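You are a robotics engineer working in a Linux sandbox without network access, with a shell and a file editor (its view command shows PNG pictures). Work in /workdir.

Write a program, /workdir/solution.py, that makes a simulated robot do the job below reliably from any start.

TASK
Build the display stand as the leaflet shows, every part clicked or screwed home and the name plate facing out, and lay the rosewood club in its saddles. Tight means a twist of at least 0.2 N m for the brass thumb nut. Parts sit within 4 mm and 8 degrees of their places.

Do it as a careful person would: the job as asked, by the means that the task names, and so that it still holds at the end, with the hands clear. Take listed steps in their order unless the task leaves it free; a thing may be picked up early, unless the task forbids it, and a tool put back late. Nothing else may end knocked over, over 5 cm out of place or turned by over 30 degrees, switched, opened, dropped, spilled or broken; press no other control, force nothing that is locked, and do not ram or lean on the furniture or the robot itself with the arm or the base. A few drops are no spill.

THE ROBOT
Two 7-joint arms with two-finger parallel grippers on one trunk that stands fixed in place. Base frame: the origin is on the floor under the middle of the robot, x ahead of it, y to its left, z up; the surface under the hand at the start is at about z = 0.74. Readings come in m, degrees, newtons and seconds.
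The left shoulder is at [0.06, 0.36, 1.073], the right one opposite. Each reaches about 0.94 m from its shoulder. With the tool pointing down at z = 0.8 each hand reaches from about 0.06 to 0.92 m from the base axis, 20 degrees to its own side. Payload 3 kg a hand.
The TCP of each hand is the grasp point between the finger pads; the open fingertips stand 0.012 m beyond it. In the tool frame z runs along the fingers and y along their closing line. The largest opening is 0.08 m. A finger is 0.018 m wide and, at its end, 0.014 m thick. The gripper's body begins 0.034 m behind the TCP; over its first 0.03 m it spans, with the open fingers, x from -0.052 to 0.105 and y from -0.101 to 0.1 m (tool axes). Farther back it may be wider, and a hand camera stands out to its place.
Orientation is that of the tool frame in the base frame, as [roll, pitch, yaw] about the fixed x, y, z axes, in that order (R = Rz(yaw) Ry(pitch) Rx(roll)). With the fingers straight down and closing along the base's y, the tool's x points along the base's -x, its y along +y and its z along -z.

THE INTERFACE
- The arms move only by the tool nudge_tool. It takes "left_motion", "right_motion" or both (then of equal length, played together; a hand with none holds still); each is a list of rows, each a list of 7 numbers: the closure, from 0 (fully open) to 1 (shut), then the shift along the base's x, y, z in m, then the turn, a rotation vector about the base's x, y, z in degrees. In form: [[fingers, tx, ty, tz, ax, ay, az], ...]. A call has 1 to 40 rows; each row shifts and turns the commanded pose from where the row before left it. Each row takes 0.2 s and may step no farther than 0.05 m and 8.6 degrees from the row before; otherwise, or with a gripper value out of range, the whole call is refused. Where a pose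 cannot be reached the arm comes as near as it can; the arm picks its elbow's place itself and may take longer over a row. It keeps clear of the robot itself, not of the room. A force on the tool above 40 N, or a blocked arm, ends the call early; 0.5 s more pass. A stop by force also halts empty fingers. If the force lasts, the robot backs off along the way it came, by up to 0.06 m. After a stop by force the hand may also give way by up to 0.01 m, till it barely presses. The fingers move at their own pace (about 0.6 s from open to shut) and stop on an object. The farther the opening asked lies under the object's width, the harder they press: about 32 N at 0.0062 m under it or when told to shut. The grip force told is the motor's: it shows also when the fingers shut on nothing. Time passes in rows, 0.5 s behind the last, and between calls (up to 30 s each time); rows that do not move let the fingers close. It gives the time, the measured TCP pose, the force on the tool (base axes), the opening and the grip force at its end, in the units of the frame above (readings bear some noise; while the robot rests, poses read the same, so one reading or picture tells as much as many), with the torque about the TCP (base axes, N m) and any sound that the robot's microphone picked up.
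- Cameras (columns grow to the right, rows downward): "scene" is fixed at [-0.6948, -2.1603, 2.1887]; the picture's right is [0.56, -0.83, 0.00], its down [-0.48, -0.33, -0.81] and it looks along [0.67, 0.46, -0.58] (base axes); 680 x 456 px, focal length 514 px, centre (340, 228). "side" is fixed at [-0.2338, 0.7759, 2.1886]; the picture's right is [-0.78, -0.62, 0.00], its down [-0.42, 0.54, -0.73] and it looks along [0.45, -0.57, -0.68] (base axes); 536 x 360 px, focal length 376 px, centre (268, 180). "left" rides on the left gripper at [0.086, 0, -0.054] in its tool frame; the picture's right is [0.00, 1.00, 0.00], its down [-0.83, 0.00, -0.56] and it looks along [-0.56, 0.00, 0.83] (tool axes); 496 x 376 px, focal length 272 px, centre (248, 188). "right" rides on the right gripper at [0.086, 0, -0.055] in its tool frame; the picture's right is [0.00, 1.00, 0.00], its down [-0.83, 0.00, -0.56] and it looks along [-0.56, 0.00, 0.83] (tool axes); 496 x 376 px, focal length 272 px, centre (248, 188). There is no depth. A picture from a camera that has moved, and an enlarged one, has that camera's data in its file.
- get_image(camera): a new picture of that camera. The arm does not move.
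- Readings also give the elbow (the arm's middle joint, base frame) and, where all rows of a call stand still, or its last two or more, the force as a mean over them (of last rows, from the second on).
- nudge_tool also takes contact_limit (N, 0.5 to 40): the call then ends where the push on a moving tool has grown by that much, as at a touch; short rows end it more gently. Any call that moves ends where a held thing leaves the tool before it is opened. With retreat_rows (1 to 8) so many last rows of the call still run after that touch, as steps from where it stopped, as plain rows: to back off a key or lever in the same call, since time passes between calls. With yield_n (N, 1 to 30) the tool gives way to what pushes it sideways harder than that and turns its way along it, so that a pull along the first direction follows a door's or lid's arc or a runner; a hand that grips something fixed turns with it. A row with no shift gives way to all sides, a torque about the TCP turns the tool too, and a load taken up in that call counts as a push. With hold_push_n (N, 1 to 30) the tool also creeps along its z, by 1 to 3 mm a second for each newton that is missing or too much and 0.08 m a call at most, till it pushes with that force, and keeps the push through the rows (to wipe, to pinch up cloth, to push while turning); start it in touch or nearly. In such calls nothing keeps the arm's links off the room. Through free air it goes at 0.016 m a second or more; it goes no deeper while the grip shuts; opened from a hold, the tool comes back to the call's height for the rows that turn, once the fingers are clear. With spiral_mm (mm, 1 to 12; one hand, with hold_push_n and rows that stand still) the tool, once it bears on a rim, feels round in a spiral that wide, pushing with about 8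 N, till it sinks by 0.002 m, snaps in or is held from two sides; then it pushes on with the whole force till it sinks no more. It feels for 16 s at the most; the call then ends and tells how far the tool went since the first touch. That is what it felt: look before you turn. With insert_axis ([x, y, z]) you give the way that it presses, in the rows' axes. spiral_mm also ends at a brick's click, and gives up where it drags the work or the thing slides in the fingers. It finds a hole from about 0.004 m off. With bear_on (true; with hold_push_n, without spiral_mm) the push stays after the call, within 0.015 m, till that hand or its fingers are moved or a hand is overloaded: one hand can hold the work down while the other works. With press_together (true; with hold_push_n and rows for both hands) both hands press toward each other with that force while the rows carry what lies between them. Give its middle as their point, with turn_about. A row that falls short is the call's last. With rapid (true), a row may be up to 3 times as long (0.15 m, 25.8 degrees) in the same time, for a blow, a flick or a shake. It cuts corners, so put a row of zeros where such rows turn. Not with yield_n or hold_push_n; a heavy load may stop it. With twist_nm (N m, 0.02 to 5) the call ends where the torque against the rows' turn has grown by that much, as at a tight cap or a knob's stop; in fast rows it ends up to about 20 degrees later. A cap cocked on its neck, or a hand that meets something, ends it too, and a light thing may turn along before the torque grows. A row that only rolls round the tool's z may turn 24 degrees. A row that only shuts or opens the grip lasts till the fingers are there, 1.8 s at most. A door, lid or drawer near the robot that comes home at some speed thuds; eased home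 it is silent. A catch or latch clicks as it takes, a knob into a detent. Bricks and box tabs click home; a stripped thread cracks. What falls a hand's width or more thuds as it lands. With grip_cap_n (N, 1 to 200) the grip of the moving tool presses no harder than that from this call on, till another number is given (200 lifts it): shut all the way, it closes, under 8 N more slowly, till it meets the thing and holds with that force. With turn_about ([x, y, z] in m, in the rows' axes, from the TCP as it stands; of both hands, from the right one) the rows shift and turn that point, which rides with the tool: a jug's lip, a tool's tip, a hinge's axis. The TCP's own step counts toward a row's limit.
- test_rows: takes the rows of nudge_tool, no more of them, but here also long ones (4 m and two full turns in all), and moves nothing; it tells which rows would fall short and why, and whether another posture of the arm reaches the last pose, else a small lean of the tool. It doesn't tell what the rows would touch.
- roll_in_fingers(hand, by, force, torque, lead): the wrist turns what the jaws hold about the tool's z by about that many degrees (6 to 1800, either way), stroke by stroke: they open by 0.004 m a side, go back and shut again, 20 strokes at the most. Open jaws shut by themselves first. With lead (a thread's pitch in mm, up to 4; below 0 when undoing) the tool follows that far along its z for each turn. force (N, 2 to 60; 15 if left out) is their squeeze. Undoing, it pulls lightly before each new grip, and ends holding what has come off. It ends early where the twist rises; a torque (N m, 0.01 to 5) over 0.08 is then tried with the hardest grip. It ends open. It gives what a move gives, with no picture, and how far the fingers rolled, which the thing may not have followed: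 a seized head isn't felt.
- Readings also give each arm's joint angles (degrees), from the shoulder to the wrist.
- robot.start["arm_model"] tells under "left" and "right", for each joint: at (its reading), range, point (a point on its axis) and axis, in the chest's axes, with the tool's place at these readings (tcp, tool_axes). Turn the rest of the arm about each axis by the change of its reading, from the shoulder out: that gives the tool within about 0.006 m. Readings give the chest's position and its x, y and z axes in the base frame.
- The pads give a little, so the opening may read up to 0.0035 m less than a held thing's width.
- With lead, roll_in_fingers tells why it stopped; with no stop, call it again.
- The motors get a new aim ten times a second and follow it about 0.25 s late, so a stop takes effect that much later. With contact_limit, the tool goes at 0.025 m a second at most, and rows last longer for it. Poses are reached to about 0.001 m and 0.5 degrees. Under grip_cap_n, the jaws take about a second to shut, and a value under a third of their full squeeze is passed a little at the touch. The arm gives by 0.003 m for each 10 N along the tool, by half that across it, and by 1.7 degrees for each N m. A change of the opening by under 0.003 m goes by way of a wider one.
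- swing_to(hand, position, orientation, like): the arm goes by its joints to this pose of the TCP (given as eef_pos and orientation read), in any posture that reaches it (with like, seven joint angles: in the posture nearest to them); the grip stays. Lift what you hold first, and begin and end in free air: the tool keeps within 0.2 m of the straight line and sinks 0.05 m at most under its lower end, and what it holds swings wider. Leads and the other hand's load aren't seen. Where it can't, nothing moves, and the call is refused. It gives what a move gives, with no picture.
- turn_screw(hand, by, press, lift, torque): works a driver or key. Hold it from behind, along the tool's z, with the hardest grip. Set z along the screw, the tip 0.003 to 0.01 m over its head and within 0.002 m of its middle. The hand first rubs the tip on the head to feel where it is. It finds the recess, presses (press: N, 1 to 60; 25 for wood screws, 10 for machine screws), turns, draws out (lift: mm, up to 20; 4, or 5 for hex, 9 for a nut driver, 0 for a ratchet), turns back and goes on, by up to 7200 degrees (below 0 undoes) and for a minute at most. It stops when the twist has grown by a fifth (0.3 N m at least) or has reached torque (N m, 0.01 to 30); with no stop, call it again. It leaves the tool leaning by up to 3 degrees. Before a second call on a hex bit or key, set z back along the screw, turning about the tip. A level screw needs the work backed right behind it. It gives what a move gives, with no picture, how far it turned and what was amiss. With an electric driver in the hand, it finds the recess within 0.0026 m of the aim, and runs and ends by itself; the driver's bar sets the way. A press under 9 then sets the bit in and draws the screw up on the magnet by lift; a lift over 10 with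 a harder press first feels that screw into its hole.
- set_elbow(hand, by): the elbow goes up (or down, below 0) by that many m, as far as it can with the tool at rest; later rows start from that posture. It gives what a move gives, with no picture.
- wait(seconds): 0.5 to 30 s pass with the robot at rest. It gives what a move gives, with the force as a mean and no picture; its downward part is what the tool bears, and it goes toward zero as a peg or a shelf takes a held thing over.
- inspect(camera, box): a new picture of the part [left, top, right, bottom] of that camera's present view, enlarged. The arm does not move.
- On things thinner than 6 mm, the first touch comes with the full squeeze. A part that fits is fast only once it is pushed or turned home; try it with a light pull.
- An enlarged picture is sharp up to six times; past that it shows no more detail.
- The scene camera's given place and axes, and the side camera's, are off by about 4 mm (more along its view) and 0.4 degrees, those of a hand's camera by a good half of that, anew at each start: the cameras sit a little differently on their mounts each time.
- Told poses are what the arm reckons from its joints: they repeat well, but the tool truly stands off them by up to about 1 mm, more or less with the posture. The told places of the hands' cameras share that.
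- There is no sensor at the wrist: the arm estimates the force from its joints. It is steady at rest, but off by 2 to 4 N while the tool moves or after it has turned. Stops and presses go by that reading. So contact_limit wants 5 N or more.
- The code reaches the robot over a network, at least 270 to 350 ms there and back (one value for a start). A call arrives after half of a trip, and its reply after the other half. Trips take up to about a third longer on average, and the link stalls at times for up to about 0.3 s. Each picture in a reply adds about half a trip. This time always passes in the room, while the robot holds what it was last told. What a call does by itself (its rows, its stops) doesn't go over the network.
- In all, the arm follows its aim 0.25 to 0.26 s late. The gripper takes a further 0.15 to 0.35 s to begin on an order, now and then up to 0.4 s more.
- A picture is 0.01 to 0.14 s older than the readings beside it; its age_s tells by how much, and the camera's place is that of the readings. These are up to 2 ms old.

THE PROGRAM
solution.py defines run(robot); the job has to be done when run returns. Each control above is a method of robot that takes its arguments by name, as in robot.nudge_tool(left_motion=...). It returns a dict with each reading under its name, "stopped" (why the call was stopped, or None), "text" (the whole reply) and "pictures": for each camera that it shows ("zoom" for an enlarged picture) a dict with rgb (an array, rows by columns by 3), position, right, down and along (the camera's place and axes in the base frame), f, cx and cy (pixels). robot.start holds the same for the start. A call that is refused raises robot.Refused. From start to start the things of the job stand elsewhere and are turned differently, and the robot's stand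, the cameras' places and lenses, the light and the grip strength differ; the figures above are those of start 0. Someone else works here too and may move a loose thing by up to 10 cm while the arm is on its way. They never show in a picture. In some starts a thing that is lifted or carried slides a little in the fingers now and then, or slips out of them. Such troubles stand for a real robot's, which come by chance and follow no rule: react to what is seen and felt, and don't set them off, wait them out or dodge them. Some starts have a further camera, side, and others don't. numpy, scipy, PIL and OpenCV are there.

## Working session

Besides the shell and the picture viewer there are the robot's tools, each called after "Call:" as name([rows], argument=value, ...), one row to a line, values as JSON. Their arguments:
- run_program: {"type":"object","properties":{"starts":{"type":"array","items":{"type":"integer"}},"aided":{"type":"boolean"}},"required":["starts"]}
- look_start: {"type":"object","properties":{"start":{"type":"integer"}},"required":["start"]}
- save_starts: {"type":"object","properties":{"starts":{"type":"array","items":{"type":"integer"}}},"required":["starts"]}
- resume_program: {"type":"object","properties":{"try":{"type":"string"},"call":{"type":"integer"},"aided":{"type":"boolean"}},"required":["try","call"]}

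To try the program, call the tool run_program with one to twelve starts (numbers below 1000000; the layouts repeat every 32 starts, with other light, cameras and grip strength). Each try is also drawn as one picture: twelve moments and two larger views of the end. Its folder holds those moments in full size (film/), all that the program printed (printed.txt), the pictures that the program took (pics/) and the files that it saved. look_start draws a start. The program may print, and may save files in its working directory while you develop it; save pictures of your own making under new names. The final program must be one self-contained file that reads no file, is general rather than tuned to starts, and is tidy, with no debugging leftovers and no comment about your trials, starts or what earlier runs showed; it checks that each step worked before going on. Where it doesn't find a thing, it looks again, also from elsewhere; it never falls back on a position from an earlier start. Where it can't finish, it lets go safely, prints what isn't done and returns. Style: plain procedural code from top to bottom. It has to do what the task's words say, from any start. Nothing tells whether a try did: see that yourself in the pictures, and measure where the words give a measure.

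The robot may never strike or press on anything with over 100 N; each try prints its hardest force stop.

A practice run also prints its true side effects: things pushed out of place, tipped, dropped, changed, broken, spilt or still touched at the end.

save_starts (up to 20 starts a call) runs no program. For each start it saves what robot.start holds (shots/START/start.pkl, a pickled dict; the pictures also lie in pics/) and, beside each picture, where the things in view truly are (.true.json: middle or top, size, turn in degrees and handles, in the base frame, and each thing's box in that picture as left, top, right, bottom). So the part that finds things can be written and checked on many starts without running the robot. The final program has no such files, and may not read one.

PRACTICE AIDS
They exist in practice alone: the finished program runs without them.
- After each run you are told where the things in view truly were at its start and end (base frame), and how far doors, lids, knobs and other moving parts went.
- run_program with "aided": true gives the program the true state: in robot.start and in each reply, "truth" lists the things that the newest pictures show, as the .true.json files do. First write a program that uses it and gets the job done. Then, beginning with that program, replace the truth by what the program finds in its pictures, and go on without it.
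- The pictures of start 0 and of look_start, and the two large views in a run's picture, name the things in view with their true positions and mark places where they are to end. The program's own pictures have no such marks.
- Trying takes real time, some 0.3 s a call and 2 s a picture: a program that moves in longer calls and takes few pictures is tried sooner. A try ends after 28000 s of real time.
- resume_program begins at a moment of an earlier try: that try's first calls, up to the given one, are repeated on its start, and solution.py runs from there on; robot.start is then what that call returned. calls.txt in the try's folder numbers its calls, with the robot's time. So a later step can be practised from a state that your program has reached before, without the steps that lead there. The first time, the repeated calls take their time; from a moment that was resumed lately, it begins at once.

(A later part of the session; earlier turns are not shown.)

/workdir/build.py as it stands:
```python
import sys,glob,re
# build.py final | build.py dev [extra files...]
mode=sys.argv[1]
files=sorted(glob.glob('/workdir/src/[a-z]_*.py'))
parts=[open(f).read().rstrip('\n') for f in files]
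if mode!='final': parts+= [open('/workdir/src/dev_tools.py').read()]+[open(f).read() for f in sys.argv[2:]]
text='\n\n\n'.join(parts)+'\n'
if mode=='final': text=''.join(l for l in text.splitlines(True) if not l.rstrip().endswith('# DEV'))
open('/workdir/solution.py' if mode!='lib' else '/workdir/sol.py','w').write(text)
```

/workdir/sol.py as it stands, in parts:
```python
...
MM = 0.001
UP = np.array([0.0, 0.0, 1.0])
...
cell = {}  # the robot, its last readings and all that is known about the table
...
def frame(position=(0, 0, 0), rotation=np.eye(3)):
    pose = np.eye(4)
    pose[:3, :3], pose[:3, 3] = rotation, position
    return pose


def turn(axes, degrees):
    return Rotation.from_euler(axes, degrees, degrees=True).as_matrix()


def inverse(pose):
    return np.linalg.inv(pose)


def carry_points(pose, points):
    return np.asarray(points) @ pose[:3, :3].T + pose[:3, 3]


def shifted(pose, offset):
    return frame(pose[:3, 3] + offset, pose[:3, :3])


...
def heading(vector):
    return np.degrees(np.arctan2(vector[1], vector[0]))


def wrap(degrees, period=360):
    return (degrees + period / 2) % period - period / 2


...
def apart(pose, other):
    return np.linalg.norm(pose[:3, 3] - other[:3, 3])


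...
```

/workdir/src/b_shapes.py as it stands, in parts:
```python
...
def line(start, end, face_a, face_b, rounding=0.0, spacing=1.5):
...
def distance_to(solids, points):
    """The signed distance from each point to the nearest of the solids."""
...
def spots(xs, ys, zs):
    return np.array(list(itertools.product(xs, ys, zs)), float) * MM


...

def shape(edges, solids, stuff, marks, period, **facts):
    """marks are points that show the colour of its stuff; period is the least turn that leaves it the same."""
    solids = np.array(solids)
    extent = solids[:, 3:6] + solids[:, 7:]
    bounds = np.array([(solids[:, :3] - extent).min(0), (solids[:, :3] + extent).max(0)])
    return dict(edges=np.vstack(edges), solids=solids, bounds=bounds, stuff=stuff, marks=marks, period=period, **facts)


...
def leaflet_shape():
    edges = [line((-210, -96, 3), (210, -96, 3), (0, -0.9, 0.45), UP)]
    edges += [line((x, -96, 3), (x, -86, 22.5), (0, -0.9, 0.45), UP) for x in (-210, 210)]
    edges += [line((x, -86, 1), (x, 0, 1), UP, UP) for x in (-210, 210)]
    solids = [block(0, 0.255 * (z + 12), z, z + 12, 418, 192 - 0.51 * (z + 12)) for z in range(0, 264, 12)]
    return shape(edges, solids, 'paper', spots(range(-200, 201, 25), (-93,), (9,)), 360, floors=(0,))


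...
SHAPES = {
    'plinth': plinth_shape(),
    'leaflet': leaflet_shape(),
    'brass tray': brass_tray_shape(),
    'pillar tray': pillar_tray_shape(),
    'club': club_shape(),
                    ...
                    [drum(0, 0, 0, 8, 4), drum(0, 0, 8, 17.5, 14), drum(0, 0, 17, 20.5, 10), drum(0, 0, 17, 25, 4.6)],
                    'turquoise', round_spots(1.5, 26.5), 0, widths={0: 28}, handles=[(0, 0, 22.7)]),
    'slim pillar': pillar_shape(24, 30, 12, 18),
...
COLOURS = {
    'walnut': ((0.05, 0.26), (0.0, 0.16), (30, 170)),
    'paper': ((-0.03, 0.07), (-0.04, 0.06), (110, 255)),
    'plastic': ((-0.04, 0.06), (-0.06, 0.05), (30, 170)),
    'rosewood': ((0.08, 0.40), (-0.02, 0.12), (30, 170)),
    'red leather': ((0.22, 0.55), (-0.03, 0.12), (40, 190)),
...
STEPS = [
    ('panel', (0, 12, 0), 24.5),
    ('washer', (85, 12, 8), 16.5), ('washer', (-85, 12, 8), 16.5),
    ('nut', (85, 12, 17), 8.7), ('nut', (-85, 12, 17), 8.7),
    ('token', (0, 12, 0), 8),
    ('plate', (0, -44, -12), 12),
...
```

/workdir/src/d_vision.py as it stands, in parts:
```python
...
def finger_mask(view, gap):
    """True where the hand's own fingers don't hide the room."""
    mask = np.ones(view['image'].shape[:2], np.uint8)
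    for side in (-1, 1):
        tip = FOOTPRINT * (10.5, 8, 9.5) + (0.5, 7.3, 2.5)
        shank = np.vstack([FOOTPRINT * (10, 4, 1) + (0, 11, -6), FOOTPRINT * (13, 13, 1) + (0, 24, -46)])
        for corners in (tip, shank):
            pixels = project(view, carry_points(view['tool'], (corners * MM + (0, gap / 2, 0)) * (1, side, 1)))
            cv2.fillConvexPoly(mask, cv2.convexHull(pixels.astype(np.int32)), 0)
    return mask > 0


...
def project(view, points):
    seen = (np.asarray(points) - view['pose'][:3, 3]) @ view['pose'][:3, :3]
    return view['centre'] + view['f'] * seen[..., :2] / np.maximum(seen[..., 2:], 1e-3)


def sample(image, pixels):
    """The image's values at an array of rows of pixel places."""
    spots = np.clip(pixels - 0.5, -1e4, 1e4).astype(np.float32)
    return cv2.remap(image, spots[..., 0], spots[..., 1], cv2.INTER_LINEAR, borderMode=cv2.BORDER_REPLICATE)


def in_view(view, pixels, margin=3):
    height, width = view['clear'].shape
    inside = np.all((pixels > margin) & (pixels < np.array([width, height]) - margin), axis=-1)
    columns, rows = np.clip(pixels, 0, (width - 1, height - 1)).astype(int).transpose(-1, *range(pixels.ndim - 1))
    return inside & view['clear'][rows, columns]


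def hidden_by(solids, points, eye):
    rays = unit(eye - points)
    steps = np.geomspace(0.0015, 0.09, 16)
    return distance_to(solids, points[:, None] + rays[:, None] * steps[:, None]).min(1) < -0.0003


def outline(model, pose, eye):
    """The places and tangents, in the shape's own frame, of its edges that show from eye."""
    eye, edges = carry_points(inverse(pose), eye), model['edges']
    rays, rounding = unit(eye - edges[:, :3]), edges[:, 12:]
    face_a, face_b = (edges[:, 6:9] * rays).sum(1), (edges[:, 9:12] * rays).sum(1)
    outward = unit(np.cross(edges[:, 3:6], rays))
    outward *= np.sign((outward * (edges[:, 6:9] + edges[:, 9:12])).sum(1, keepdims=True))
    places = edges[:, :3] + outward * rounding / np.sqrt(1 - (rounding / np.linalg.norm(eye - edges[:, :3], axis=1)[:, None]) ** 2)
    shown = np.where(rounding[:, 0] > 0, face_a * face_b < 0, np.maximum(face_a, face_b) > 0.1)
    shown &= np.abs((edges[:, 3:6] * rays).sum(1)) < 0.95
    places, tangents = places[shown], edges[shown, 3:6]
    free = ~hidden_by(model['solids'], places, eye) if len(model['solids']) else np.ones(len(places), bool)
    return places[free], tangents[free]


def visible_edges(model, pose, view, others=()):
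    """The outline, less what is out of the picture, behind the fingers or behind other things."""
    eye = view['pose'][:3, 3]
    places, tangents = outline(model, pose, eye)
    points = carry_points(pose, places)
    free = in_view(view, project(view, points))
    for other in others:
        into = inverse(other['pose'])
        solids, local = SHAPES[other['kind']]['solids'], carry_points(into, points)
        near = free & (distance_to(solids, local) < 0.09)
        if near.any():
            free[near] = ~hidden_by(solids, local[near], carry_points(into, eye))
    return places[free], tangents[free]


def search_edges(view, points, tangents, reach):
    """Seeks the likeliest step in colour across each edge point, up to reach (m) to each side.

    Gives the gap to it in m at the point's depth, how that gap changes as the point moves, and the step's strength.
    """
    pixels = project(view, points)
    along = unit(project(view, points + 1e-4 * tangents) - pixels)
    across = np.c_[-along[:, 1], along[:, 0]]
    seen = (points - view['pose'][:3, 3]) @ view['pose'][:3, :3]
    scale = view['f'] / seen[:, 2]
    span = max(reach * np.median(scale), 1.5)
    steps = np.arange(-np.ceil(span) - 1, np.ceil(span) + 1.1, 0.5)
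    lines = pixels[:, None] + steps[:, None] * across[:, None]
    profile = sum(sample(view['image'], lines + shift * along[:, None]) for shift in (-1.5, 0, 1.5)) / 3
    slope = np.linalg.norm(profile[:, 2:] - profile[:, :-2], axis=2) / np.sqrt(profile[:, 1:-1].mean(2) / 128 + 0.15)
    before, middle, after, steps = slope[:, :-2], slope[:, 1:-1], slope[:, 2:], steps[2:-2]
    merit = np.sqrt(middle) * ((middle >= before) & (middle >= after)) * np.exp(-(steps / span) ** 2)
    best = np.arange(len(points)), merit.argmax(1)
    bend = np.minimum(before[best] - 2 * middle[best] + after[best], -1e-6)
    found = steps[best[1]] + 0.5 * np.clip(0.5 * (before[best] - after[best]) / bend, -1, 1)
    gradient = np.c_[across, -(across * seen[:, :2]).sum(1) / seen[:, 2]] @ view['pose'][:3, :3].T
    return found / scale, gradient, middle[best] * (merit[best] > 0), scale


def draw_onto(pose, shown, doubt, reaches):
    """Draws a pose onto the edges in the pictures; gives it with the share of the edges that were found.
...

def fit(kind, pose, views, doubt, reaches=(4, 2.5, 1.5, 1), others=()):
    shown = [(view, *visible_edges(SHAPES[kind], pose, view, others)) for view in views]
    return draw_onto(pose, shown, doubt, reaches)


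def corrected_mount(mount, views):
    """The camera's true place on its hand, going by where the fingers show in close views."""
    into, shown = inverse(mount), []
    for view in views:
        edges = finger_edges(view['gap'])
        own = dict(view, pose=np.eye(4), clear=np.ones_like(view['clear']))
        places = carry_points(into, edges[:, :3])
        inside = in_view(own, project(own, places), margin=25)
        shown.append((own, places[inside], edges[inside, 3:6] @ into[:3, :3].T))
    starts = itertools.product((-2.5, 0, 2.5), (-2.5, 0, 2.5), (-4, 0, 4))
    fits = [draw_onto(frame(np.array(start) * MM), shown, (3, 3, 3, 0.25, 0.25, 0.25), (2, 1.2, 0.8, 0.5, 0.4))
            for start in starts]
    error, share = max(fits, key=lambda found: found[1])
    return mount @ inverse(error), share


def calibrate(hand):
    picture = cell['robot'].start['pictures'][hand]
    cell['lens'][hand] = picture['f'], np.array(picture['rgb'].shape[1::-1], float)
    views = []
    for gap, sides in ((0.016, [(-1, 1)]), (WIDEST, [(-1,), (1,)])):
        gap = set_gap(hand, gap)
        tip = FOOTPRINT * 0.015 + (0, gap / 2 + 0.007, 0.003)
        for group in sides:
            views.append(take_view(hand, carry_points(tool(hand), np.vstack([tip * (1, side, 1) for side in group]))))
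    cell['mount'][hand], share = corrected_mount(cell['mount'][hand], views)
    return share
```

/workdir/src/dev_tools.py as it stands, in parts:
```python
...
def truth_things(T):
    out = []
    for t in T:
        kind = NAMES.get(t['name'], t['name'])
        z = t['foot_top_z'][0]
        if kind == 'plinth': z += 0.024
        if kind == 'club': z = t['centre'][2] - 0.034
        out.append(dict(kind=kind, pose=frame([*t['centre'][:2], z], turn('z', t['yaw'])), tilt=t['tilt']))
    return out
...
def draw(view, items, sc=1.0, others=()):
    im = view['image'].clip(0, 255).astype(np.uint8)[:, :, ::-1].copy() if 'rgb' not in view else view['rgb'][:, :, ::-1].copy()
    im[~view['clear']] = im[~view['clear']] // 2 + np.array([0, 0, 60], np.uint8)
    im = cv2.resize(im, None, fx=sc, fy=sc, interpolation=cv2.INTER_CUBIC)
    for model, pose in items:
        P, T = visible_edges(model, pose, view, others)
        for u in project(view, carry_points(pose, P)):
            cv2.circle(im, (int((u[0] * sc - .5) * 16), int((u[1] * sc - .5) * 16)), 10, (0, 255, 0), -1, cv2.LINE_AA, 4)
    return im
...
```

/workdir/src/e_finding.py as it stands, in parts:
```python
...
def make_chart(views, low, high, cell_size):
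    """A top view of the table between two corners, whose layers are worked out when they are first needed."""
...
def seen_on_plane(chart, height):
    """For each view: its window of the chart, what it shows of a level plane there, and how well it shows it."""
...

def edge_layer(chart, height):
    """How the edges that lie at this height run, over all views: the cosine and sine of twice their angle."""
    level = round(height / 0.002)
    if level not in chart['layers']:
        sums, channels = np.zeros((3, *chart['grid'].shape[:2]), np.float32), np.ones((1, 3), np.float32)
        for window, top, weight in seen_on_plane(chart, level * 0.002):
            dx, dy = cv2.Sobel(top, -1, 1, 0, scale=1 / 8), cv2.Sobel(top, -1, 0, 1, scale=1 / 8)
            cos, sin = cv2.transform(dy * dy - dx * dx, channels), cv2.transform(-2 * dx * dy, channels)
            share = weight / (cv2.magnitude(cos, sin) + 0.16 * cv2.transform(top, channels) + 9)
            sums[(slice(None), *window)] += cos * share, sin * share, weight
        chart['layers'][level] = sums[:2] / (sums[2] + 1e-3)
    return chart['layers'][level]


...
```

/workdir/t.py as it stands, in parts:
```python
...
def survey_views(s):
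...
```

```bash
cd /workdir; python - <<'E'
s=open('src/b_shapes.py').read()
s=s.replace("handles=[(0, 0, 22.7)]","handles=[(0, 0, 24)]")
s=s.replace('''def shape(edges''','''def shape(edges''')
s=s.replace('''    return dict(edges=np.vstack(edges), solids=solids, bounds=bounds, stuff=stuff, marks=marks, period=period, **facts)
''','''    return dict(dict(floors=(0, 4)), edges=np.vstack(edges), solids=solids, bounds=bounds, stuff=stuff, marks=marks,
                period=period, **facts)
''')
s=s.rstrip('\n')+'''


def make_thing(kind, pose):
    return dict(kind=kind, model=SHAPES[kind], pose=pose)


def others_than(*things):
    return [other for other in cell['things'] if not any(other is thing for thing in things)]


def corners(thing, margin=0.0):
    low, high = thing['model']['bounds']
    return carry_points(thing['pose'], list(itertools.product(*zip(low - margin, high + margin))))


def middle(thing):
    return corners(thing).mean(0)


def body_points(model, spacing=6):
    points = spots(*(np.linspace(a, b, int((b - a) / spacing) + 2) for a, b in model['bounds'].T / MM))
    return points[distance_to(model['solids'], points) < 0.001]


def distance_from(things, points, limit=0.03):
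    """The signed distance from each point to the nearest of the things, or the limit if that is less."""
    nearest = np.full(len(points), limit)
    for thing in things:
        local, (low, high) = carry_points(inverse(thing['pose']), points), thing['model']['bounds']
        near = np.all((local > low - limit) & (local < high + limit), axis=1)
        if near.any():
            nearest[near] = np.minimum(nearest[near], distance_to(thing['model']['solids'], local[near]))
    return nearest
'''
open('src/b_shapes.py','w').write(s)

s=open('src/d_vision.py').read()
a=s.index('def visible_edges'); b=s.index('def search_edges')
s=s[:a]+'''def in_sight(view, points, others):
    """Which points are in the picture, and neither behind the fingers nor behind one of the other things."""
    free = in_view(view, project(view, points))
    for other in others:
        into, (low, high) = inverse(other['pose']), other['model']['bounds']
        local = carry_points(into, points)
        near = free & np.all((local > low - 0.08) & (local < high + 0.08), axis=1) & (points[:, 2] < corners(other)[:, 2].max())
        if near.any():
            free[near] = ~hidden_by(other['model']['solids'], local[near], carry_points(into, view['pose'][:3, 3]))
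    return free


def visible_edges(thing, view, others):
    places, tangents = outline(thing['model'], thing['pose'], view['pose'][:3, 3])
    free = in_sight(view, carry_points(thing['pose'], places), others)
    return places[free], tangents[free]


'''+s[b:]
a=s.index('def fit('); b=s.index('def corrected_mount')
s=s[:a]+'''def fit(thing, views, others, doubt, reaches=(4, 2.5, 1.5, 1), nudges=()):
    """The pose near the thing's own that suits the views best, and the share of its edges that show there.

    nudges are further poses to begin from, given in the thing's own frame.
    """
    shown = [(view, *visible_edges(thing, view, others)) for view in views]
    starts = [thing['pose']] + [thing['pose'] @ nudge for nudge in nudges]
    return max((draw_onto(start, shown, doubt, reaches) for start in starts), key=lambda found: found[1])


def colour_error(thing, views, others):
    """How far the colour of the thing's marks lies outside the range of its stuff; 1 is far."""
    points, colours = carry_points(thing['pose'], thing['model']['marks']), []
    for view in views:
        free = in_sight(view, points, [thing] + others)
        colours += list(sample(view['image'], project(view, points)[None])[0][free])
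    if not colours:
        return 0.5
    red, green, blue = np.median(colours, axis=0)
    total = red + green + blue + 1
    seen, (low, high) = np.array([(red - green) / total, (green - blue) / total, total / 3]), np.transpose(COLOURS[thing['model']['stuff']])
    cell['seen'] = seen  # DEV
    return float((np.maximum(np.maximum(low - seen, seen - high), 0) / (0.05, 0.05, 50)).sum())


'''+s[b:]
s=s.replace("""    free = ~hidden_by(model['solids'], places, eye) if len(model['solids']) else np.ones(len(places), bool)
""","""    free = ~hidden_by(model['solids'], places, eye)
""").replace("""def calibrate(hand):
    picture = cell['robot'].start['pictures'][hand]
""","""def calibrate(hand):
    start = cell['robot'].start
    picture = start['pictures'][hand]
    told = frame(picture['position'], np.transpose([picture['right'], picture['down'], picture['along']]))
    cell['mount'][hand] = inverse(frame(start[f'{hand}_eef_pos'], turn('xyz', start[f'{hand}_orientation']))) @ told
""").replace("""    return distance_to(solids, points[:, None] + rays[:, None] * steps[:, None]).min(1) < -0.0003""","""    return distance_to(solids, points[:, None] + rays[:, None] * steps[:, None]).min(1, initial=1) < -0.0003""")
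s=s.replace("""    for corners in (tip, shank):
            pixels = project(view, carry_points(view['tool'], (corners * MM""","""    for box in (tip, shank):
            pixels = project(view, carry_points(view['tool'], (box * MM""")
open('src/d_vision.py','w').write(s)

s=open('src/e_finding.py').read()
a=s.index('def edge_layer')
s=s[:a]+'''def edge_layer(chart, level):
    """How the edges that lie so many cells high run, over all views: the cosine and sine of twice their angle."""
    if level not in chart['layers']:
        sums, channels = np.zeros((3, *chart['grid'].shape[:2]), np.float32), np.ones((1, 3), np.float32)
        for window, top, weight in seen_on_plane(chart, cell['table'] + level * chart['size']):
            dx, dy = cv2.Sobel(top, -1, 1, 0, scale=1 / 8), cv2.Sobel(top, -1, 0, 1, scale=1 / 8)
            cos, sin = cv2.transform(dy * dy - dx * dx, channels), cv2.transform(-2 * dx * dy, channels)
            share = weight / (cv2.magnitude(cos, sin) + 0.16 * cv2.transform(top, channels) + 9)
            sums[(slice(None), *window)] += cos * share, sin * share, weight
        chart['layers'][level] = sums[:2] / (sums[2] + 1e-3)
    return chart['layers'][level]


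def match_outline(chart, points, tangents):
    """For each cell, how well an outline shows if it is laid there. Its heights count from the table."""
    ways = np.c_[tangents[:, 0] ** 2 - tangents[:, 1] ** 2, 2 * tangents[:, 0] * tangents[:, 1]]
    cells = np.round(points / chart['size']).astype(int)
    pad, score = np.abs(cells[:, :2]).max(0), 0
    for level in np.unique(cells[:, 2]):
        here = cells[:, 2] == level
        for layer, way in zip(edge_layer(chart, level), ways.T):
            stencil = np.zeros(2 * pad[::-1] + 1, np.float32)
            np.add.at(stencil, tuple((cells[here, :2] + pad)[:, ::-1].T), way[here])
            score = score + cv2.filter2D(layer, -1, stencil, borderType=cv2.BORDER_CONSTANT)
    return score / len(points)


def span(model):
    return np.ptp(model['bounds'], axis=0).max()


def candidates(chart, model, count):
    """The likeliest poses of a shape that stands upright on the table or in a tray."""
    places, tangents = outline(model, frame(), 10 * UP)
    step = min(12, np.degrees(3 * chart['size'] / span(model)))
    options = [frame(floor * MM * UP, turn('z', yaw)) for floor in model['floors']
               for yaw in np.arange(0, model['period'] or 1, step)]
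    best, choice = np.full(chart['grid'].shape[:2], -1, np.float32), np.zeros(chart['grid'].shape[:2], int)
    for number, pose in enumerate(options):
        score = match_outline(chart, carry_points(pose, places), tangents @ pose[:3, :3].T)
        best, choice = np.maximum(best, score), np.where(score > best, number, choice)
    for _ in range(count):
        peak = np.unravel_index(best.argmax(), best.shape)
        yield shifted(options[choice[peak]], np.r_[chart['grid'][peak], cell['table']]), float(best[peak])
        best[np.linalg.norm(chart['grid'] - chart['grid'][peak], axis=-1) < 6 * chart['size']] = -1


def nudges_for(model):
    nudges = [frame(np.array(offset) * MM) for offset in ((5, 0, 0), (-5, 0, 0), (0, 6, 0), (0, -6, 0))]
    return nudges if model['period'] else []


def resting_doubt(model, height=2.0):
    return 4, 4, height, 0.01, 0.01, np.degrees(0.006 / span(model)) if model['period'] else 0.01


def appraise(thing, views, others):
    """Fits a likely thing to the nearest of the views, and rates how well it shows in them."""
    model, probes = thing['model'], np.vstack([middle(thing), corners(thing)])
    views = sorted((view for view in views if in_view(view, project(view, probes)).sum() > 1),
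                   key=lambda view: np.linalg.norm(view['pose'][:3, 3] - probes[0]))[:5 if span(model) < 0.15 else 8]
    thing['pose'], share = fit(thing, views, others, resting_doubt(model), (4, 2.5, 1.5), nudges_for(model))
    return share - 0.3 * colour_error(thing, views, others)


def overlaps(thing, others):
    inner = carry_points(thing['pose'], body_points(thing['model']))
    return np.mean(distance_from(others, inner) < -0.001) > 0.12


def search(views, wanted, low, high):
    """Looks between two corners for the kinds listed, large ones first, and takes in the things that it finds."""
    charts, found = {size: make_chart(views, low, high, size) for size in (0.002, 0.004)}, []
    for size, chart in sorted(charts.items(), reverse=True):
        rated = []
        for kind in dict.fromkeys(kind for kind in wanted if (span(SHAPES[kind]) > 0.15) == (size > 0.003)):
            for pose, score in candidates(chart, SHAPES[kind], 3 + 2 * wanted.count(kind)):
                for flip in (0, 180) if SHAPES[kind]['period'] == 360 else (0,):
                    thing = make_thing(kind, pose @ frame(rotation=turn('z', flip)))
                    rated.append((appraise(thing, views, cell['things']) + 0.3 * score, thing))
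                    thing['note'] = (round(score, 2), round(rated[-1][0], 2), cell.get('seen'))  # DEV
        cell['rated'] = cell.get('rated', []) + rated  # DEV
        for rating, thing in sorted(rated, key=lambda entry: -entry[0]):
            lacking = wanted.count(thing['kind']) > sum(other['kind'] == thing['kind'] for other in found)
            if rating > 0.4 and lacking and not overlaps(thing, cell['things']):
                found.append(thing)
                cell['things'].append(thing)
    return found
'''
open('src/e_finding.py','w').write(s)
s=open('src/dev_tools.py').read()
s=s.replace("out.append(dict(kind=kind, pose=frame([*t['centre'][:2], z], turn('z', t['yaw'])), tilt=t['tilt']))","if kind in SHAPES: out.append(dict(kind=kind, model=SHAPES[kind], pose=frame([*t['centre'][:2], z], turn('z', t['yaw'])), tilt=t['tilt']))")
s=s.replace("""    for model, pose in items:
        P, T = visible_edges(model, pose, view, others)
""","""    for thing in items:
        P, T = visible_edges(thing, view, [o for o in others if o is not thing]); pose = thing['pose']
""")
open('src/dev_tools.py','w').write(s)
E
grep -n "corners" src/d_vision.py; python build.py lib
cat > t5.py <<'E'
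from t import *
cell['table']=0.74
WANT=['plinth','leaflet','brass tray','pillar tray']+[k for k,_,_ in STEPS]
rows=[]
for s in map(int,sys.argv[1:]):
    views,T=survey_views(s); cell['things']=[]; cell['rated']=[]
    t0=time.time()
    F=search(views,WANT,(0.2,-0.8),(1.2,0.8))
    bad=[]
    for t in T:
        c=[f for f in F if f['kind']==t['kind']]
        f=min(c,key=lambda f:apart(f['pose'],t['pose']),default=None)
        if f is None: bad.append((t['kind'],'MISSING',t['pose'][:3,3])); continue
        e=np.r_[(f['pose']-t['pose'])[:3,3]*1e3,wrap(heading(f['pose'][:3,0])-heading(t['pose'][:3,0]),t['model']['period'] or 1e-9)]
        rows.append((s,t['kind'],e,f['note']))
        if np.abs(e[:3]).max()>3 or abs(e[3])>3: bad.append((t['kind'],e.round(1),f['note'][:2]))
    false=[(r,th['kind']) for r,th in cell['rated'] if not any(apart(th['pose'],t['pose'])<0.015 and t['kind']==th['kind'] for t in T) and not overlaps(th,T)]
    print(s,len(T),len(F),round(time.time()-t0,1),bad,'false',[(round(r,2),k) for r,k in sorted(false,reverse=True)[:3]],flush=True)
pickle.dump(rows,open(f'rows{sys.argv[1]}.pkl','wb'))
E
export OMP_NUM_THREADS=1 OPENBLAS_NUM_THREADS=1; (timeout 550 python t5.py 32 33 34 > o1.txt 2>&1 &) ; timeout 550 python t5.py 38 39 40; sleep 5; cat o1.txt
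```

```text
98:        near = free & np.all((local > low - 0.08) & (local < high + 0.08), axis=1) & (points[:, 2] < corners(other)[:, 2].max())
38 18 17 130.9 [('plate', 'MISSING', array([0.543, 0.352, 0.744]))] false [(0.74, 'leaflet'), (0.63, 'leaflet'), (0.49, 'club')]
39 18 17 121.7 [('plate', 'MISSING', array([0.593, 0.352, 0.744]))] false [(0.97, 'leaflet'), (0.83, 'leaflet'), (0.64, 'leaflet')]
40 18 18 107.0 [('plate', array([  69.9, -641.8,   -3.8,   90. ]), (0.7, 0.56))] false [(0.85, 'leaflet'), (0.67, 'small saddle'), (0.61, 'leaflet')]
32 18 17 131.2 [('plate', 'MISSING', array([0.493, 0.352, 0.744]))] false [(0.89, 'leaflet'), (0.8, 'leaflet'), (0.79, 'leaflet')]
33 18 17 116.7 [('plate', 'MISSING', array([0.54 , 0.319, 0.744])), ('washer', array([ 16.1, 253.3,   0.6,  -0. ]), (0.84, 1.03)), ('leaflet', array([-167.9, -534.5,    0.7,   90. ]), (0.58, 1.03))] false [(1.03, 'leaflet'), (1.02, 'leaflet'), (0.89, 'leaflet')]
34 18 18 112.4 [('plate', array([ 505.1, -996.7,   -1.2,   89.8]), (0.69, 0.71))] false [(0.71, 'plate'), (0.67, 'leaflet'), (0.67, 'leaflet')]
```

```bash
cd /workdir; python - <<'E'
s=open('src/b_shapes.py').read()
s=s.replace("""line((x, -96, 3), (x, -86, 22.5), (0, -0.9, 0.45), UP)""","""line((x, -96, 3), (x, 38, 265), (0, -0.9, 0.45), UP)""")
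s=s.replace("spots(range(-200, 201, 25), (-93,), (9,))","spots(range(-200, 201, 25), (-93,), (9,))")
open('src/b_shapes.py','w').write(s)
s=open('src/e_finding.py').read()
s=s.replace("""    pad, score = np.abs(cells[:, :2]).max(0), 0
    for level in np.unique(cells[:, 2]):
""","""    pad, score = np.abs(cells[:, :2]).max(0), 0
    levels, counts = np.unique(cells[:, 2], return_counts=True)
    for level in levels[counts > 0.05 * len(points)]:
""").replace("return score / len(points)","return score / counts[counts > 0.05 * len(points)].sum()")
s=s.replace("""    return np.mean(distance_from(others, inner) < -0.001) > 0.12""","""    rivals = [other for other in others if ('tray' in other['kind']) == ('tray' in thing['kind'])]
    return np.mean(distance_from(rivals, inner) < -0.001) > 0.12""")
open('src/e_finding.py','w').write(s)
E
python build.py lib; export OMP_NUM_THREADS=1 OPENBLAS_NUM_THREADS=1; timeout 500 python -m cProfile -s cumtime t5.py 33 | head -40 | cut -c1-170
```

```text
33 18 17 96.8 [('washer', array([ 16.1, 253.3,   0.6,  -0. ]), (0.84, 1.03)), ('concho', array([353.8, 155.9,   2.1,   0. ]), (0.71, 0.95)), ('leaflet', array([-303.6, -5
         3782131 function calls (3757971 primitive calls) in 99.757 seconds

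   Ordered by: cumulative time

   ncalls  tottime  percall  cumtime  percall filename:lineno(function)
    534/1    0.010    0.000   99.758   99.758 {built-in method builtins.exec}
        1    0.004    0.004   99.758   99.758 t5.py:1(<module>)
        1    0.006    0.006   93.780   93.780 sol.py:748(search)
       96    1.478    0.015   82.291    0.857 sol.py:708(candidates)
     1633    2.288    0.001   80.112    0.049 sol.py:689(match_outline)
     8228   74.435    0.009   74.435    0.009 {filter2D}
      106    0.004    0.000    9.521    0.090 sol.py:733(appraise)
      106    0.003    0.000    9.021    0.085 sol.py:592(fit)
      480    0.695    0.001    8.217    0.017 sol.py:560(draw_onto)
9319/2185    0.011    0.000    7.044    0.003 {built-in method builtins.max}
      532    0.002    0.000    7.036    0.013 sol.py:599(<genexpr>)
     7944    1.486    0.000    6.335    0.001 sol.py:536(search_edges)
       72    0.005    0.000    4.573    0.064 __init__.py:1(<module>)
     1868    2.437    0.001    3.636    0.002 sol.py:128(distance_to)
      101    0.003    0.000    3.410    0.034 sol.py:742(overlaps)
      101    0.042    0.000    2.662    0.026 sol.py:309(body_points)
     4114    0.514    0.000    2.561    0.001 sol.py:676(edge_layer)
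    82585    2.294    0.000    2.294    0.000 {method 'reduce' of 'numpy.ufunc' objects}
     8050    0.112    0.000    2.246    0.000 {built-in method builtins.sum}
    31776    0.539    0.000    2.134    0.000 sol.py:549(<genexpr>)
      581    0.011    0.000    1.980    0.003 sol.py:530(visible_edges)
      570    0.090    0.000    1.721    0.003 sol.py:666(seen_on_plane)
     1637    0.087    0.000    1.720    0.001 sol.py:497(hidden_by)
    24413    0.164    0.000    1.609    0.000 sol.py:484(sample)
    659/1    0.006    0.000    1.569    1.569 <frozen importlib._bootstrap>:1349(_find_and_load)
    657/1    0.004    0.000    1.569    1.569 <frozen importlib._bootstrap>:1304(_find_and_load_unlocked)
    630/1    0.003    0.000    1.569    1.569 <frozen importlib._bootstrap>:911(_load_unlocked)
    513/1    0.002    0.000    1.568    1.568 <frozen importlib._bootstrap_external>:1017(exec_module)
   1552/3    0.012    0.000    1.568    0.523 <frozen importlib._bootstrap>:480(_call_with_frames_removed)
        1    0.000    0.000    1.567    1.567 t.py:1(<module>)
        1    0.000    0.000    1.548    1.548 sol.py:1(<module>)
        2    0.230    0.115    1.540    0.770 sol.py:651(make_chart)
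      596    0.087    0.000    1.538    0.003 sol.py:503(outline)
     1080    1.501    0.001    1.501    0.001 {warpPerspective}
```

```bash
cd /workdir; python - <<'E'
s=open('src/e_finding.py').read()
a=s.index('def match_outline'); b=s.index('def span(')
s=s[:a]+'''def match_outline(chart, points, tangents, sheets):
    """For each cell, how well an outline shows if it is laid there. Its heights count from the table.

    sheets keeps, for each level and way of an edge, how well such an edge shows in each cell.
    """
    ways = np.round(np.arctan2(tangents[:, 1], tangents[:, 0]) / np.pi * 12).astype(int) % 12
    cells = np.unique(np.c_[np.round(points / chart['size']).astype(int), ways], axis=0)
    cells = cells[(cells[:, 2] == cells[:, 2, None]).mean(1) > 0.05]
    (rows, columns), pad = chart['grid'].shape[:2], 80
    score = np.zeros((rows, columns), np.int16)
    for x, y, level, way in cells:
        if (level, way) not in sheets:
            cos, sin = edge_layer(chart, level)
            sheets[level, way] = np.pad((64 * (cos * np.cos(way * np.pi / 6) + sin * np.sin(way * np.pi / 6))).astype(np.int16), pad)
        score += sheets[level, way][pad + y:pad + y + rows, pad + x:pad + x + columns]
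    return score / np.float32(64 * len(cells))


'''+s[b:]
s=s.replace("""    for number, pose in enumerate(options):
        score = match_outline(chart, carry_points(pose, places), tangents @ pose[:3, :3].T)
        best, choice = np.maximum(best, score), np.where(score > best, number, choice)
""","""    sheets = {}
    for number, pose in enumerate(options):
        score = match_outline(chart, carry_points(pose, places), tangents @ pose[:3, :3].T, sheets)
        choice[score > best] = number
        best = np.maximum(best, score)
""")
open('src/e_finding.py','w').write(s)
s=open('t5.py').read()
s=s.replace("pickle.dump(rows","""    for r,th in sorted(cell['rated'],key=lambda e:-e[0]):
        if th['kind']=='leaflet' and r>0.7: print('    ',th['pose'][:3,3],round(heading(th['pose'][:3,0])),th['note'],any(apart(th['pose'],t['pose'])<0.015 for t in T))
pickle.dump(rows""")
open('t5.py','w').write(s)
E
python build.py lib; export OMP_NUM_THREADS=1 OPENBLAS_NUM_THREADS=1; (timeout 550 python t5.py 32 33 34 > o1.txt 2>&1 &) ; timeout 550 python t5.py 38 39 40; sleep 5; cat o1.txt
```

```text
38 18 16 24.7 [('washer', array([61.9, 75.8,  0.6, -0. ]), (0.8, 1.02)), ('nut', array([151.6, 320.9,   1.1,   0. ]), (0.75, 1.06)), ('concho', array([-71.6, 134.6,   1.3,   0. ]), (0.6, 0.86)), ('leaflet', array([-204.2, -533.6,   -0.6,   90. ]), (0.9, 0.59))] false [(0.59, 'leaflet'), (0.54, 'small saddle'), (0.53, 'leaflet')]
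39 18 15 28.6 [('nut', 'MISSING', array([ 0.64 , -0.533,  0.74 ])), ('nut', 'MISSING', array([ 0.766, -0.532,  0.74 ])), ('concho', array([ -2.5, 179.5,   5.1,  -0. ]), (0.6, 0.88)), ('leaflet', array([-323. , -538.4,   -0.8,   95. ]), (0.87, 0.89))] false [(0.89, 'leaflet'), (0.84, 'leaflet'), (0.81, 'leaflet')]
     [ 0.707  -0.5424  0.7392] 0 (0.87, 0.89, array([  0.029 ,   0.0708, 204.6263], dtype=float32)) False
     [ 0.8382 -0.5423  0.7393] 0 (0.9, 0.84, array([  0.0594,   0.0581, 201.0549], dtype=float32)) False
     [ 0.7712 -0.5423  0.7395] 0 (0.89, 0.81, array([  0.0324,   0.0674, 200.754 ], dtype=float32)) True
40 18 14 23.2 [('washer', array([-23.9, 286.4,  -0.1,   0. ]), (0.88, 0.98)), ('nut', array([ -8.2, 135.2,   5. ,   0. ]), (0.86, 0.96)), ('concho', 'MISSING', array([ 0.39 , -0.448,  0.74 ])), ('concho', 'MISSING', array([ 0.562, -0.479,  0.74 ])), ('leaflet', array([-293.9, -533.6,    0.8,   89.9]), (0.9, 0.66))] false [(0.85, 'small saddle'), (0.66, 'leaflet'), (0.62, 'leaflet')]
32 18 16 22.3 [('washer', array([-57.5, 172.3,   3.3,  -0. ]), (0.87, 0.83)), ('concho', array([ -7.5, 106.8,   0.7,  -0. ]), (0.62, 0.86)), ('leaflet', array([-313.9, -504. ,    0.1,   99. ]), (0.89, 0.83))] false [(0.83, 'leaflet'), (0.78, 'washer'), (0.75, 'leaflet')]
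     [ 0.6071 -0.543   0.7401] 0 (0.89, 0.83, array([  0.0472,   0.0778, 201.0439], dtype=float32)) False
     [ 0.7382 -0.5429  0.7403] 0 (0.91, 0.75, array([  0.055 ,   0.0755, 199.0908], dtype=float32)) False
     [ 0.6326 -0.5429  0.7406] 0 (0.87, 0.75, array([  0.0464,   0.075 , 201.5068], dtype=float32)) False
     [ 0.6968 -0.543   0.7402] 0 (0.9, 0.71, array([  0.052 ,   0.0795, 196.6598], dtype=float32)) False
33 18 17 24.9 [('washer', array([ 16.1, 253.3,   0.6,  -0. ]), (0.83, 1.02)), ('concho', array([353.8, 155.9,   2.1,   0. ]), (0.69, 0.94)), ('leaflet', array([-303.6, -534.8,    0.2,   90. ]), (0.88, 0.87))] false [(0.87, 'leaflet'), (0.86, 'leaflet'), (0.81, 'leaflet')]
     [ 0.6584 -0.5908  0.7402] 0 (0.88, 0.87, array([  0.0632,   0.0697, 167.2571], dtype=float32)) False
     [ 0.794  -0.5906  0.7406] 0 (0.9, 0.86, array([  0.0662,   0.0636, 173.0118], dtype=float32)) False
     [ 0.7226 -0.591   0.7399] 0 (0.88, 0.81, array([  0.0659,   0.075 , 167.9356], dtype=float32)) False
     [ 0.7422 -0.5905  0.7407] 0 (0.91, 0.8, array([  0.0616,   0.0719, 172.154 ], dtype=float32)) False
     [ 0.687 -0.591  0.74 ] 0 (0.87, 0.73, array([  0.0661,   0.0732, 166.1297], dtype=float32)) False
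34 18 16 25.2 [('washer', array([146.5, 355.6,   0.4,   0. ]), (0.85, 1.01)), ('leaflet', array([-320.3, -522.2,   -0.2,  -91. ]), (0.88, 0.68)), ('concho', array([-84.2, 407.1,   0.4,  -0. ]), (0.74, 0.93))] false [(0.68, 'leaflet'), (0.67, 'leaflet'), (0.64, 'leaflet')]
```

```bash
cd /workdir; python - <<'E'
s=open('src/d_vision.py').read()
a=s.index('def colour_error'); b=s.index('def corrected_mount')
s=s[:a]+'''def tint_error(colours, stuff):
    """How far each colour lies outside the range of a stuff; 1 is far."""
    (red, green, blue), (low, high) = np.moveaxis(colours, -1, 0), np.transpose(COLOURS[stuff])
    total = red + green + blue + 1
    seen = np.stack([(red - green) / total, (green - blue) / total, total / 3], -1)
    cell['seen'] = seen  # DEV
    return (np.maximum(np.maximum(low - seen, seen - high), 0) / (0.05, 0.05, 50)).sum(-1)


def colour_error(thing, views, others):
    points, colours = carry_points(thing['pose'], thing['model']['marks']), []
    for view in views:
        free = in_sight(view, points, [thing] + others)
        colours += list(sample(view['image'], project(view, points)[None])[0][free])
    return float(tint_error(np.median(colours, axis=0), thing['model']['stuff'])) if colours else 0.5


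'''+s[b:]
open('src/d_vision.py','w').write(s)
s=open('src/e_finding.py').read()
a=s.index('def edge_layer'); b=s.index('def nudges_for')
s=s[:a]+'''def layer(chart, level):
    """The plane so many cells above the table, over all views: its colours, and the cosine and sine of twice the
    angle of its edges."""
    if level not in chart['layers']:
        sums, channels = np.zeros((*chart['grid'].shape[:2], 6), np.float32), np.ones((1, 3), np.float32)
        for window, top, weight in seen_on_plane(chart, cell['table'] + level * chart['size']):
            dx, dy = cv2.Sobel(top, -1, 1, 0, scale=1 / 8), cv2.Sobel(top, -1, 0, 1, scale=1 / 8)
            cos, sin = cv2.transform(dy * dy - dx * dx, channels), cv2.transform(-2 * dx * dy, channels)
            norm = cv2.magnitude(cos, sin) + 0.16 * cv2.transform(top, channels) + 9
            sums[window] += np.dstack([top, cos / norm, sin / norm, np.ones_like(norm)]) * weight[..., None]
        chart['layers'][level] = (sums[..., :5] / (sums[..., 5:] + 1e-3)).astype(np.float16)
    return chart['layers'][level].astype(np.float32)


def evidence(chart, level, sought):
    """For each cell, from -64 to 64, how well it shows a stuff, or an edge that runs at so many times 15 degrees."""
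    plane = layer(chart, level)
    if sought in COLOURS:
        return -64 * np.minimum(tint_error(plane[..., :3], sought), 1)
    return 64 * (plane[..., 3] * np.cos(sought * np.pi / 6) + plane[..., 4] * np.sin(sought * np.pi / 6))


def match_pattern(chart, points, sought, sheets, pad):
    """For each cell, the mean evidence for a pattern of points laid there; sheets keeps what has been worked out."""
    cells = np.round(points / chart['size']).astype(int)
    common = (cells[:, 2] == cells[:, 2, None]).mean(1) > 0.05
    pattern = {(*place, what) for place, what, use in zip(cells.tolist(), sought, common) if use}
    rows, columns = chart['grid'].shape[:2]
    score = np.zeros((rows, columns), np.int16)
    for x, y, level, what in pattern:
        if (level, what) not in sheets:
            sheets[level, what] = np.pad(evidence(chart, level, what).astype(np.int16), pad)
        score += sheets[level, what][pad + y:pad + y + rows, pad + x:pad + x + columns]
    return score / np.float32(64 * len(pattern))


def span(model):
    return np.ptp(model['bounds'], axis=0).max()


def candidates(chart, model, count):
    """The likeliest poses of a shape that stands upright on the table or in a tray."""
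    places, tangents = outline(model, frame(), 10 * UP)
    step, pad = min(12, np.degrees(3 * chart['size'] / span(model))), int(span(model) / chart['size'])
    options = [frame(floor * MM * UP, turn('z', yaw)) for floor in model['floors']
               for yaw in np.arange(0, model['period'] or 1, step)]
    best, choice, sheets = np.full(chart['grid'].shape[:2], -1, np.float32), np.zeros(chart['grid'].shape[:2], int), {}
    for number, pose in enumerate(options):
        ways = np.round(heading(pose[:3, :3] @ tangents.T) / 15).astype(int) % 12
        score = match_pattern(chart, carry_points(pose, places), ways.tolist(), sheets, pad)
        score += 0.5 * match_pattern(chart, carry_points(pose, model['marks']), itertools.repeat(model['stuff']), sheets, pad)
        choice[score > best] = number
        best = np.maximum(best, score)
    for _ in range(count):
        peak = np.unravel_index(best.argmax(), best.shape)
        yield shifted(options[choice[peak]], np.r_[chart['grid'][peak], cell['table']]), float(best[peak])
        best[np.linalg.norm(chart['grid'] - chart['grid'][peak], axis=-1) < 6 * chart['size']] = -1


'''+s[b:]
open('src/e_finding.py','w').write(s)
s=open('src/b_shapes.py').read()
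s=s.replace("spots(range(-200, 201, 25), (-93,), (9,))","np.vstack([spots(range(-200, 201, 25), (y,), (z,)) for y, z in ((-93, 9), (-86, 22))])")
s=s.replace("'paper': ((-0.03, 0.07), (-0.04, 0.06), (110, 255))","'paper': ((-0.03, 0.07), (-0.04, 0.035), (110, 255))")
open('src/b_shapes.py','w').write(s)
E
python build.py lib; export OMP_NUM_THREADS=1 OPENBLAS_NUM_THREADS=1; (timeout 550 python t5.py 32 33 34 35 36 37 > o1.txt 2>&1 &) ; timeout 550 python t5.py 38 39 40 41 42 43; sleep 8; cat o1.txt
```

```text
38 18 18 33.0 [] false [(0.88, 'leaflet'), (0.73, 'plate'), (0.64, 'plate')]
     [ 0.9803 -0.0109  0.7398] -90 (0.83, 1.08, array([  0.0337,   0.0213, 185.8712], dtype=float32)) True
     [ 1.0503 -0.7353  0.7403] 180 (0.64, 0.88, array([  0.0749,  -0.0034, 129.1714], dtype=float32)) False
     [0.9793 0.0188 0.7412] -90 (0.65, 0.74, array([  0.0384,   0.0207, 186.7055], dtype=float32)) False
     [ 0.9799 -0.0279  0.7403] -90 (0.63, 0.72, array([  0.0365,   0.0224, 185.7553], dtype=float32)) False
39 18 18 29.3 [] false [(0.72, 'leaflet'), (0.72, 'leaflet'), (0.71, 'plate')]
     [ 1.029  -0.0033  0.742 ] -95 (0.8, 1.03, array([  0.0212,   0.0166, 212.2303], dtype=float32)) True
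     [ 1.0274 -0.0195  0.7422] -95 (0.65, 0.79, array([  0.022 ,   0.0139, 212.8766], dtype=float32)) False
     [ 1.0204 -0.0027  0.743 ] 85 (0.8, 0.74, array([  0.0212,   0.0166, 212.2303], dtype=float32)) True
     [ 0.9648 -0.7341  0.739 ] -180 (0.63, 0.72, array([  0.0652,  -0.0085, 164.6456], dtype=float32)) False
     [ 0.6675 -0.7343  0.7393] 180 (0.65, 0.72, array([  0.0568,   0.0061, 121.205 ], dtype=float32)) False
40 18 18 31.7 [] false [(0.68, 'plate'), (0.55, 'token'), (0.54, 'large saddle')]
     [0.8774 0.0398 0.7424] -90 (0.84, 1.03, array([  0.0284,   0.0086, 197.946 ], dtype=float32)) True
     [0.8783 0.0553 0.7402] -90 (0.68, 0.72, array([  0.0318,   0.0097, 189.6943], dtype=float32)) False
41 18 18 31.9 [] false [(0.8, 'leaflet'), (0.79, 'leaflet'), (0.69, 'leaflet')]
     [ 0.9257 -0.0216  0.7401] -91 (0.82, 1.03, array([  0.027 ,   0.0056, 214.0032], dtype=float32)) True
     [ 0.9271 -0.7347  0.7406] -180 (0.68, 0.8, array([  0.0519,  -0.0337, 142.0096], dtype=float32)) False
     [ 1.0283 -0.7349  0.7398] 180 (0.68, 0.79, array([  0.055 ,  -0.0316, 137.5994], dtype=float32)) False
42 18 18 30.0 [] false [(0.87, 'leaflet'), (0.7, 'plate'), (0.7, 'plate')]
     [ 0.9785 -0.0215  0.7405] -92 (0.8, 0.94, array([  0.035 ,   0.0267, 204.076 ], dtype=float32)) True
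     [ 1.0494 -0.6859  0.737 ] -180 (0.58, 0.87, array([  0.0829,   0.0025, 118.6408], dtype=float32)) False
     [ 0.9757 -0.0214  0.7412] 88 (0.8, 0.7, array([  0.035 ,   0.0267, 204.076 ], dtype=float32)) True
43 18 18 29.1 [] false [(0.85, 'leaflet'), (0.65, 'plate'), (0.64, 'plate')]
     [0.9178 0.1282 0.7388] -84 (0.84, 0.87, array([  0.0233,   0.0145, 213.4125], dtype=float32)) True
     [ 1.082  -0.2807  0.7399] 91 (0.73, 0.85, array([  0.0233,   0.0145, 213.4125], dtype=float32)) False
32 18 18 31.9 [] false [(0.86, 'leaflet'), (0.74, 'leaflet'), (0.73, 'plate')]
     [ 0.9214 -0.04    0.7392] -99 (0.79, 0.96, array([  0.0082,   0.0161, 225.6024], dtype=float32)) True
     [ 0.6452 -0.735   0.7401] -180 (0.76, 0.86, array([  0.0514,   0.0024, 129.0345], dtype=float32)) False
     [ 0.9224 -0.0201  0.7439] -99 (0.72, 0.84, array([  0.0094,   0.0155, 221.9882], dtype=float32)) False
     [ 0.6176 -0.7344  0.74  ] 180 (0.78, 0.74, array([  0.0528,   0.0048, 118.3345], dtype=float32)) False
33 18 18 29.4 [('leaflet', array([-241.8, -726.8,   -0.1,  -90. ]), (0.7, 1.09))] false [(1.09, 'leaflet'), (0.94, 'leaflet'), (0.94, 'leaflet')]
     [ 0.7202 -0.7828  0.7399] 180 (0.7, 1.09, array([  0.0502,   0.0047, 120.294 ], dtype=float32)) False
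     [ 0.661  -0.7829  0.7399] 180 (0.72, 0.94, array([  0.0475,   0.0043, 126.3227], dtype=float32)) False
     [ 0.637  -0.7829  0.7399] 180 (0.75, 0.94, array([  0.0461,   0.0039, 127.3116], dtype=float32)) False
     [ 0.964  -0.0635  0.7398] -90 (0.73, 0.84, array([  0.0219,   0.0194, 214.8194], dtype=float32)) True
34 18 18 33.3 [] false [(0.82, 'plate'), (0.75, 'plate'), (0.66, 'plate')]
     [0.8782 0.1202 0.7399] -89 (0.82, 0.98, array([  0.0387,   0.031 , 194.4929], dtype=float32)) True
     [0.9861 0.2266 0.7381] 178 (0.61, 0.72, array([  0.0343,   0.0266, 212.0594], dtype=float32)) False
35 18 18 33.1 [('leaflet', array([  74.1, -726.7,   -2.2,  -90.1]), (0.68, 1.0))] false [(1.0, 'leaflet'), (0.97, 'washer'), (0.65, 'plate')]
     [ 1.0521 -0.6867  0.7378] 180 (0.68, 1.0, array([  0.063 ,  -0.0152, 125.8922], dtype=float32)) False
     [0.9871 0.0387 0.7406] -90 (0.81, 0.99, array([  0.0239,   0.0131, 224.3323], dtype=float32)) True
36 18 18 30.9 [] false [(0.9, 'washer'), (0.87, 'leaflet'), (0.83, 'leaflet')]
     [0.928  0.039  0.7395] -90 (0.8, 0.88, array([  0.0353,   0.0301, 209.2711], dtype=float32)) True
     [ 1.0369 -0.6861  0.7378] 180 (0.65, 0.87, array([  0.0725,  -0.0012, 127.2389], dtype=float32)) False
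     [ 1.0524 -0.6859  0.7396] 180 (0.62, 0.83, array([  0.0849,   0.0131, 114.2502], dtype=float32)) False
     [0.9277 0.0493 0.7403] -90 (0.67, 0.7, array([  0.0329,   0.0317, 216.0157], dtype=float32)) True
37 18 18 29.9 [] false [(0.97, 'washer'), (0.76, 'plate'), (0.75, 'plate')]
     [0.9808 0.0352 0.7424] -105 (0.83, 1.0, array([  0.0378,   0.0355, 199.6396], dtype=float32)) True
     [0.9746 0.0361 0.7435] 75 (0.83, 0.8, array([  0.0378,   0.0355, 199.6396], dtype=float32)) True
     [0.9853 0.054  0.7431] -105 (0.66, 0.8, array([  0.0425,   0.0357, 200.3026], dtype=float32)) False
     [0.9957 0.0931 0.743 ] -105 (0.58, 0.76, array([  0.0407,   0.038 , 197.4674], dtype=float32)) False
```

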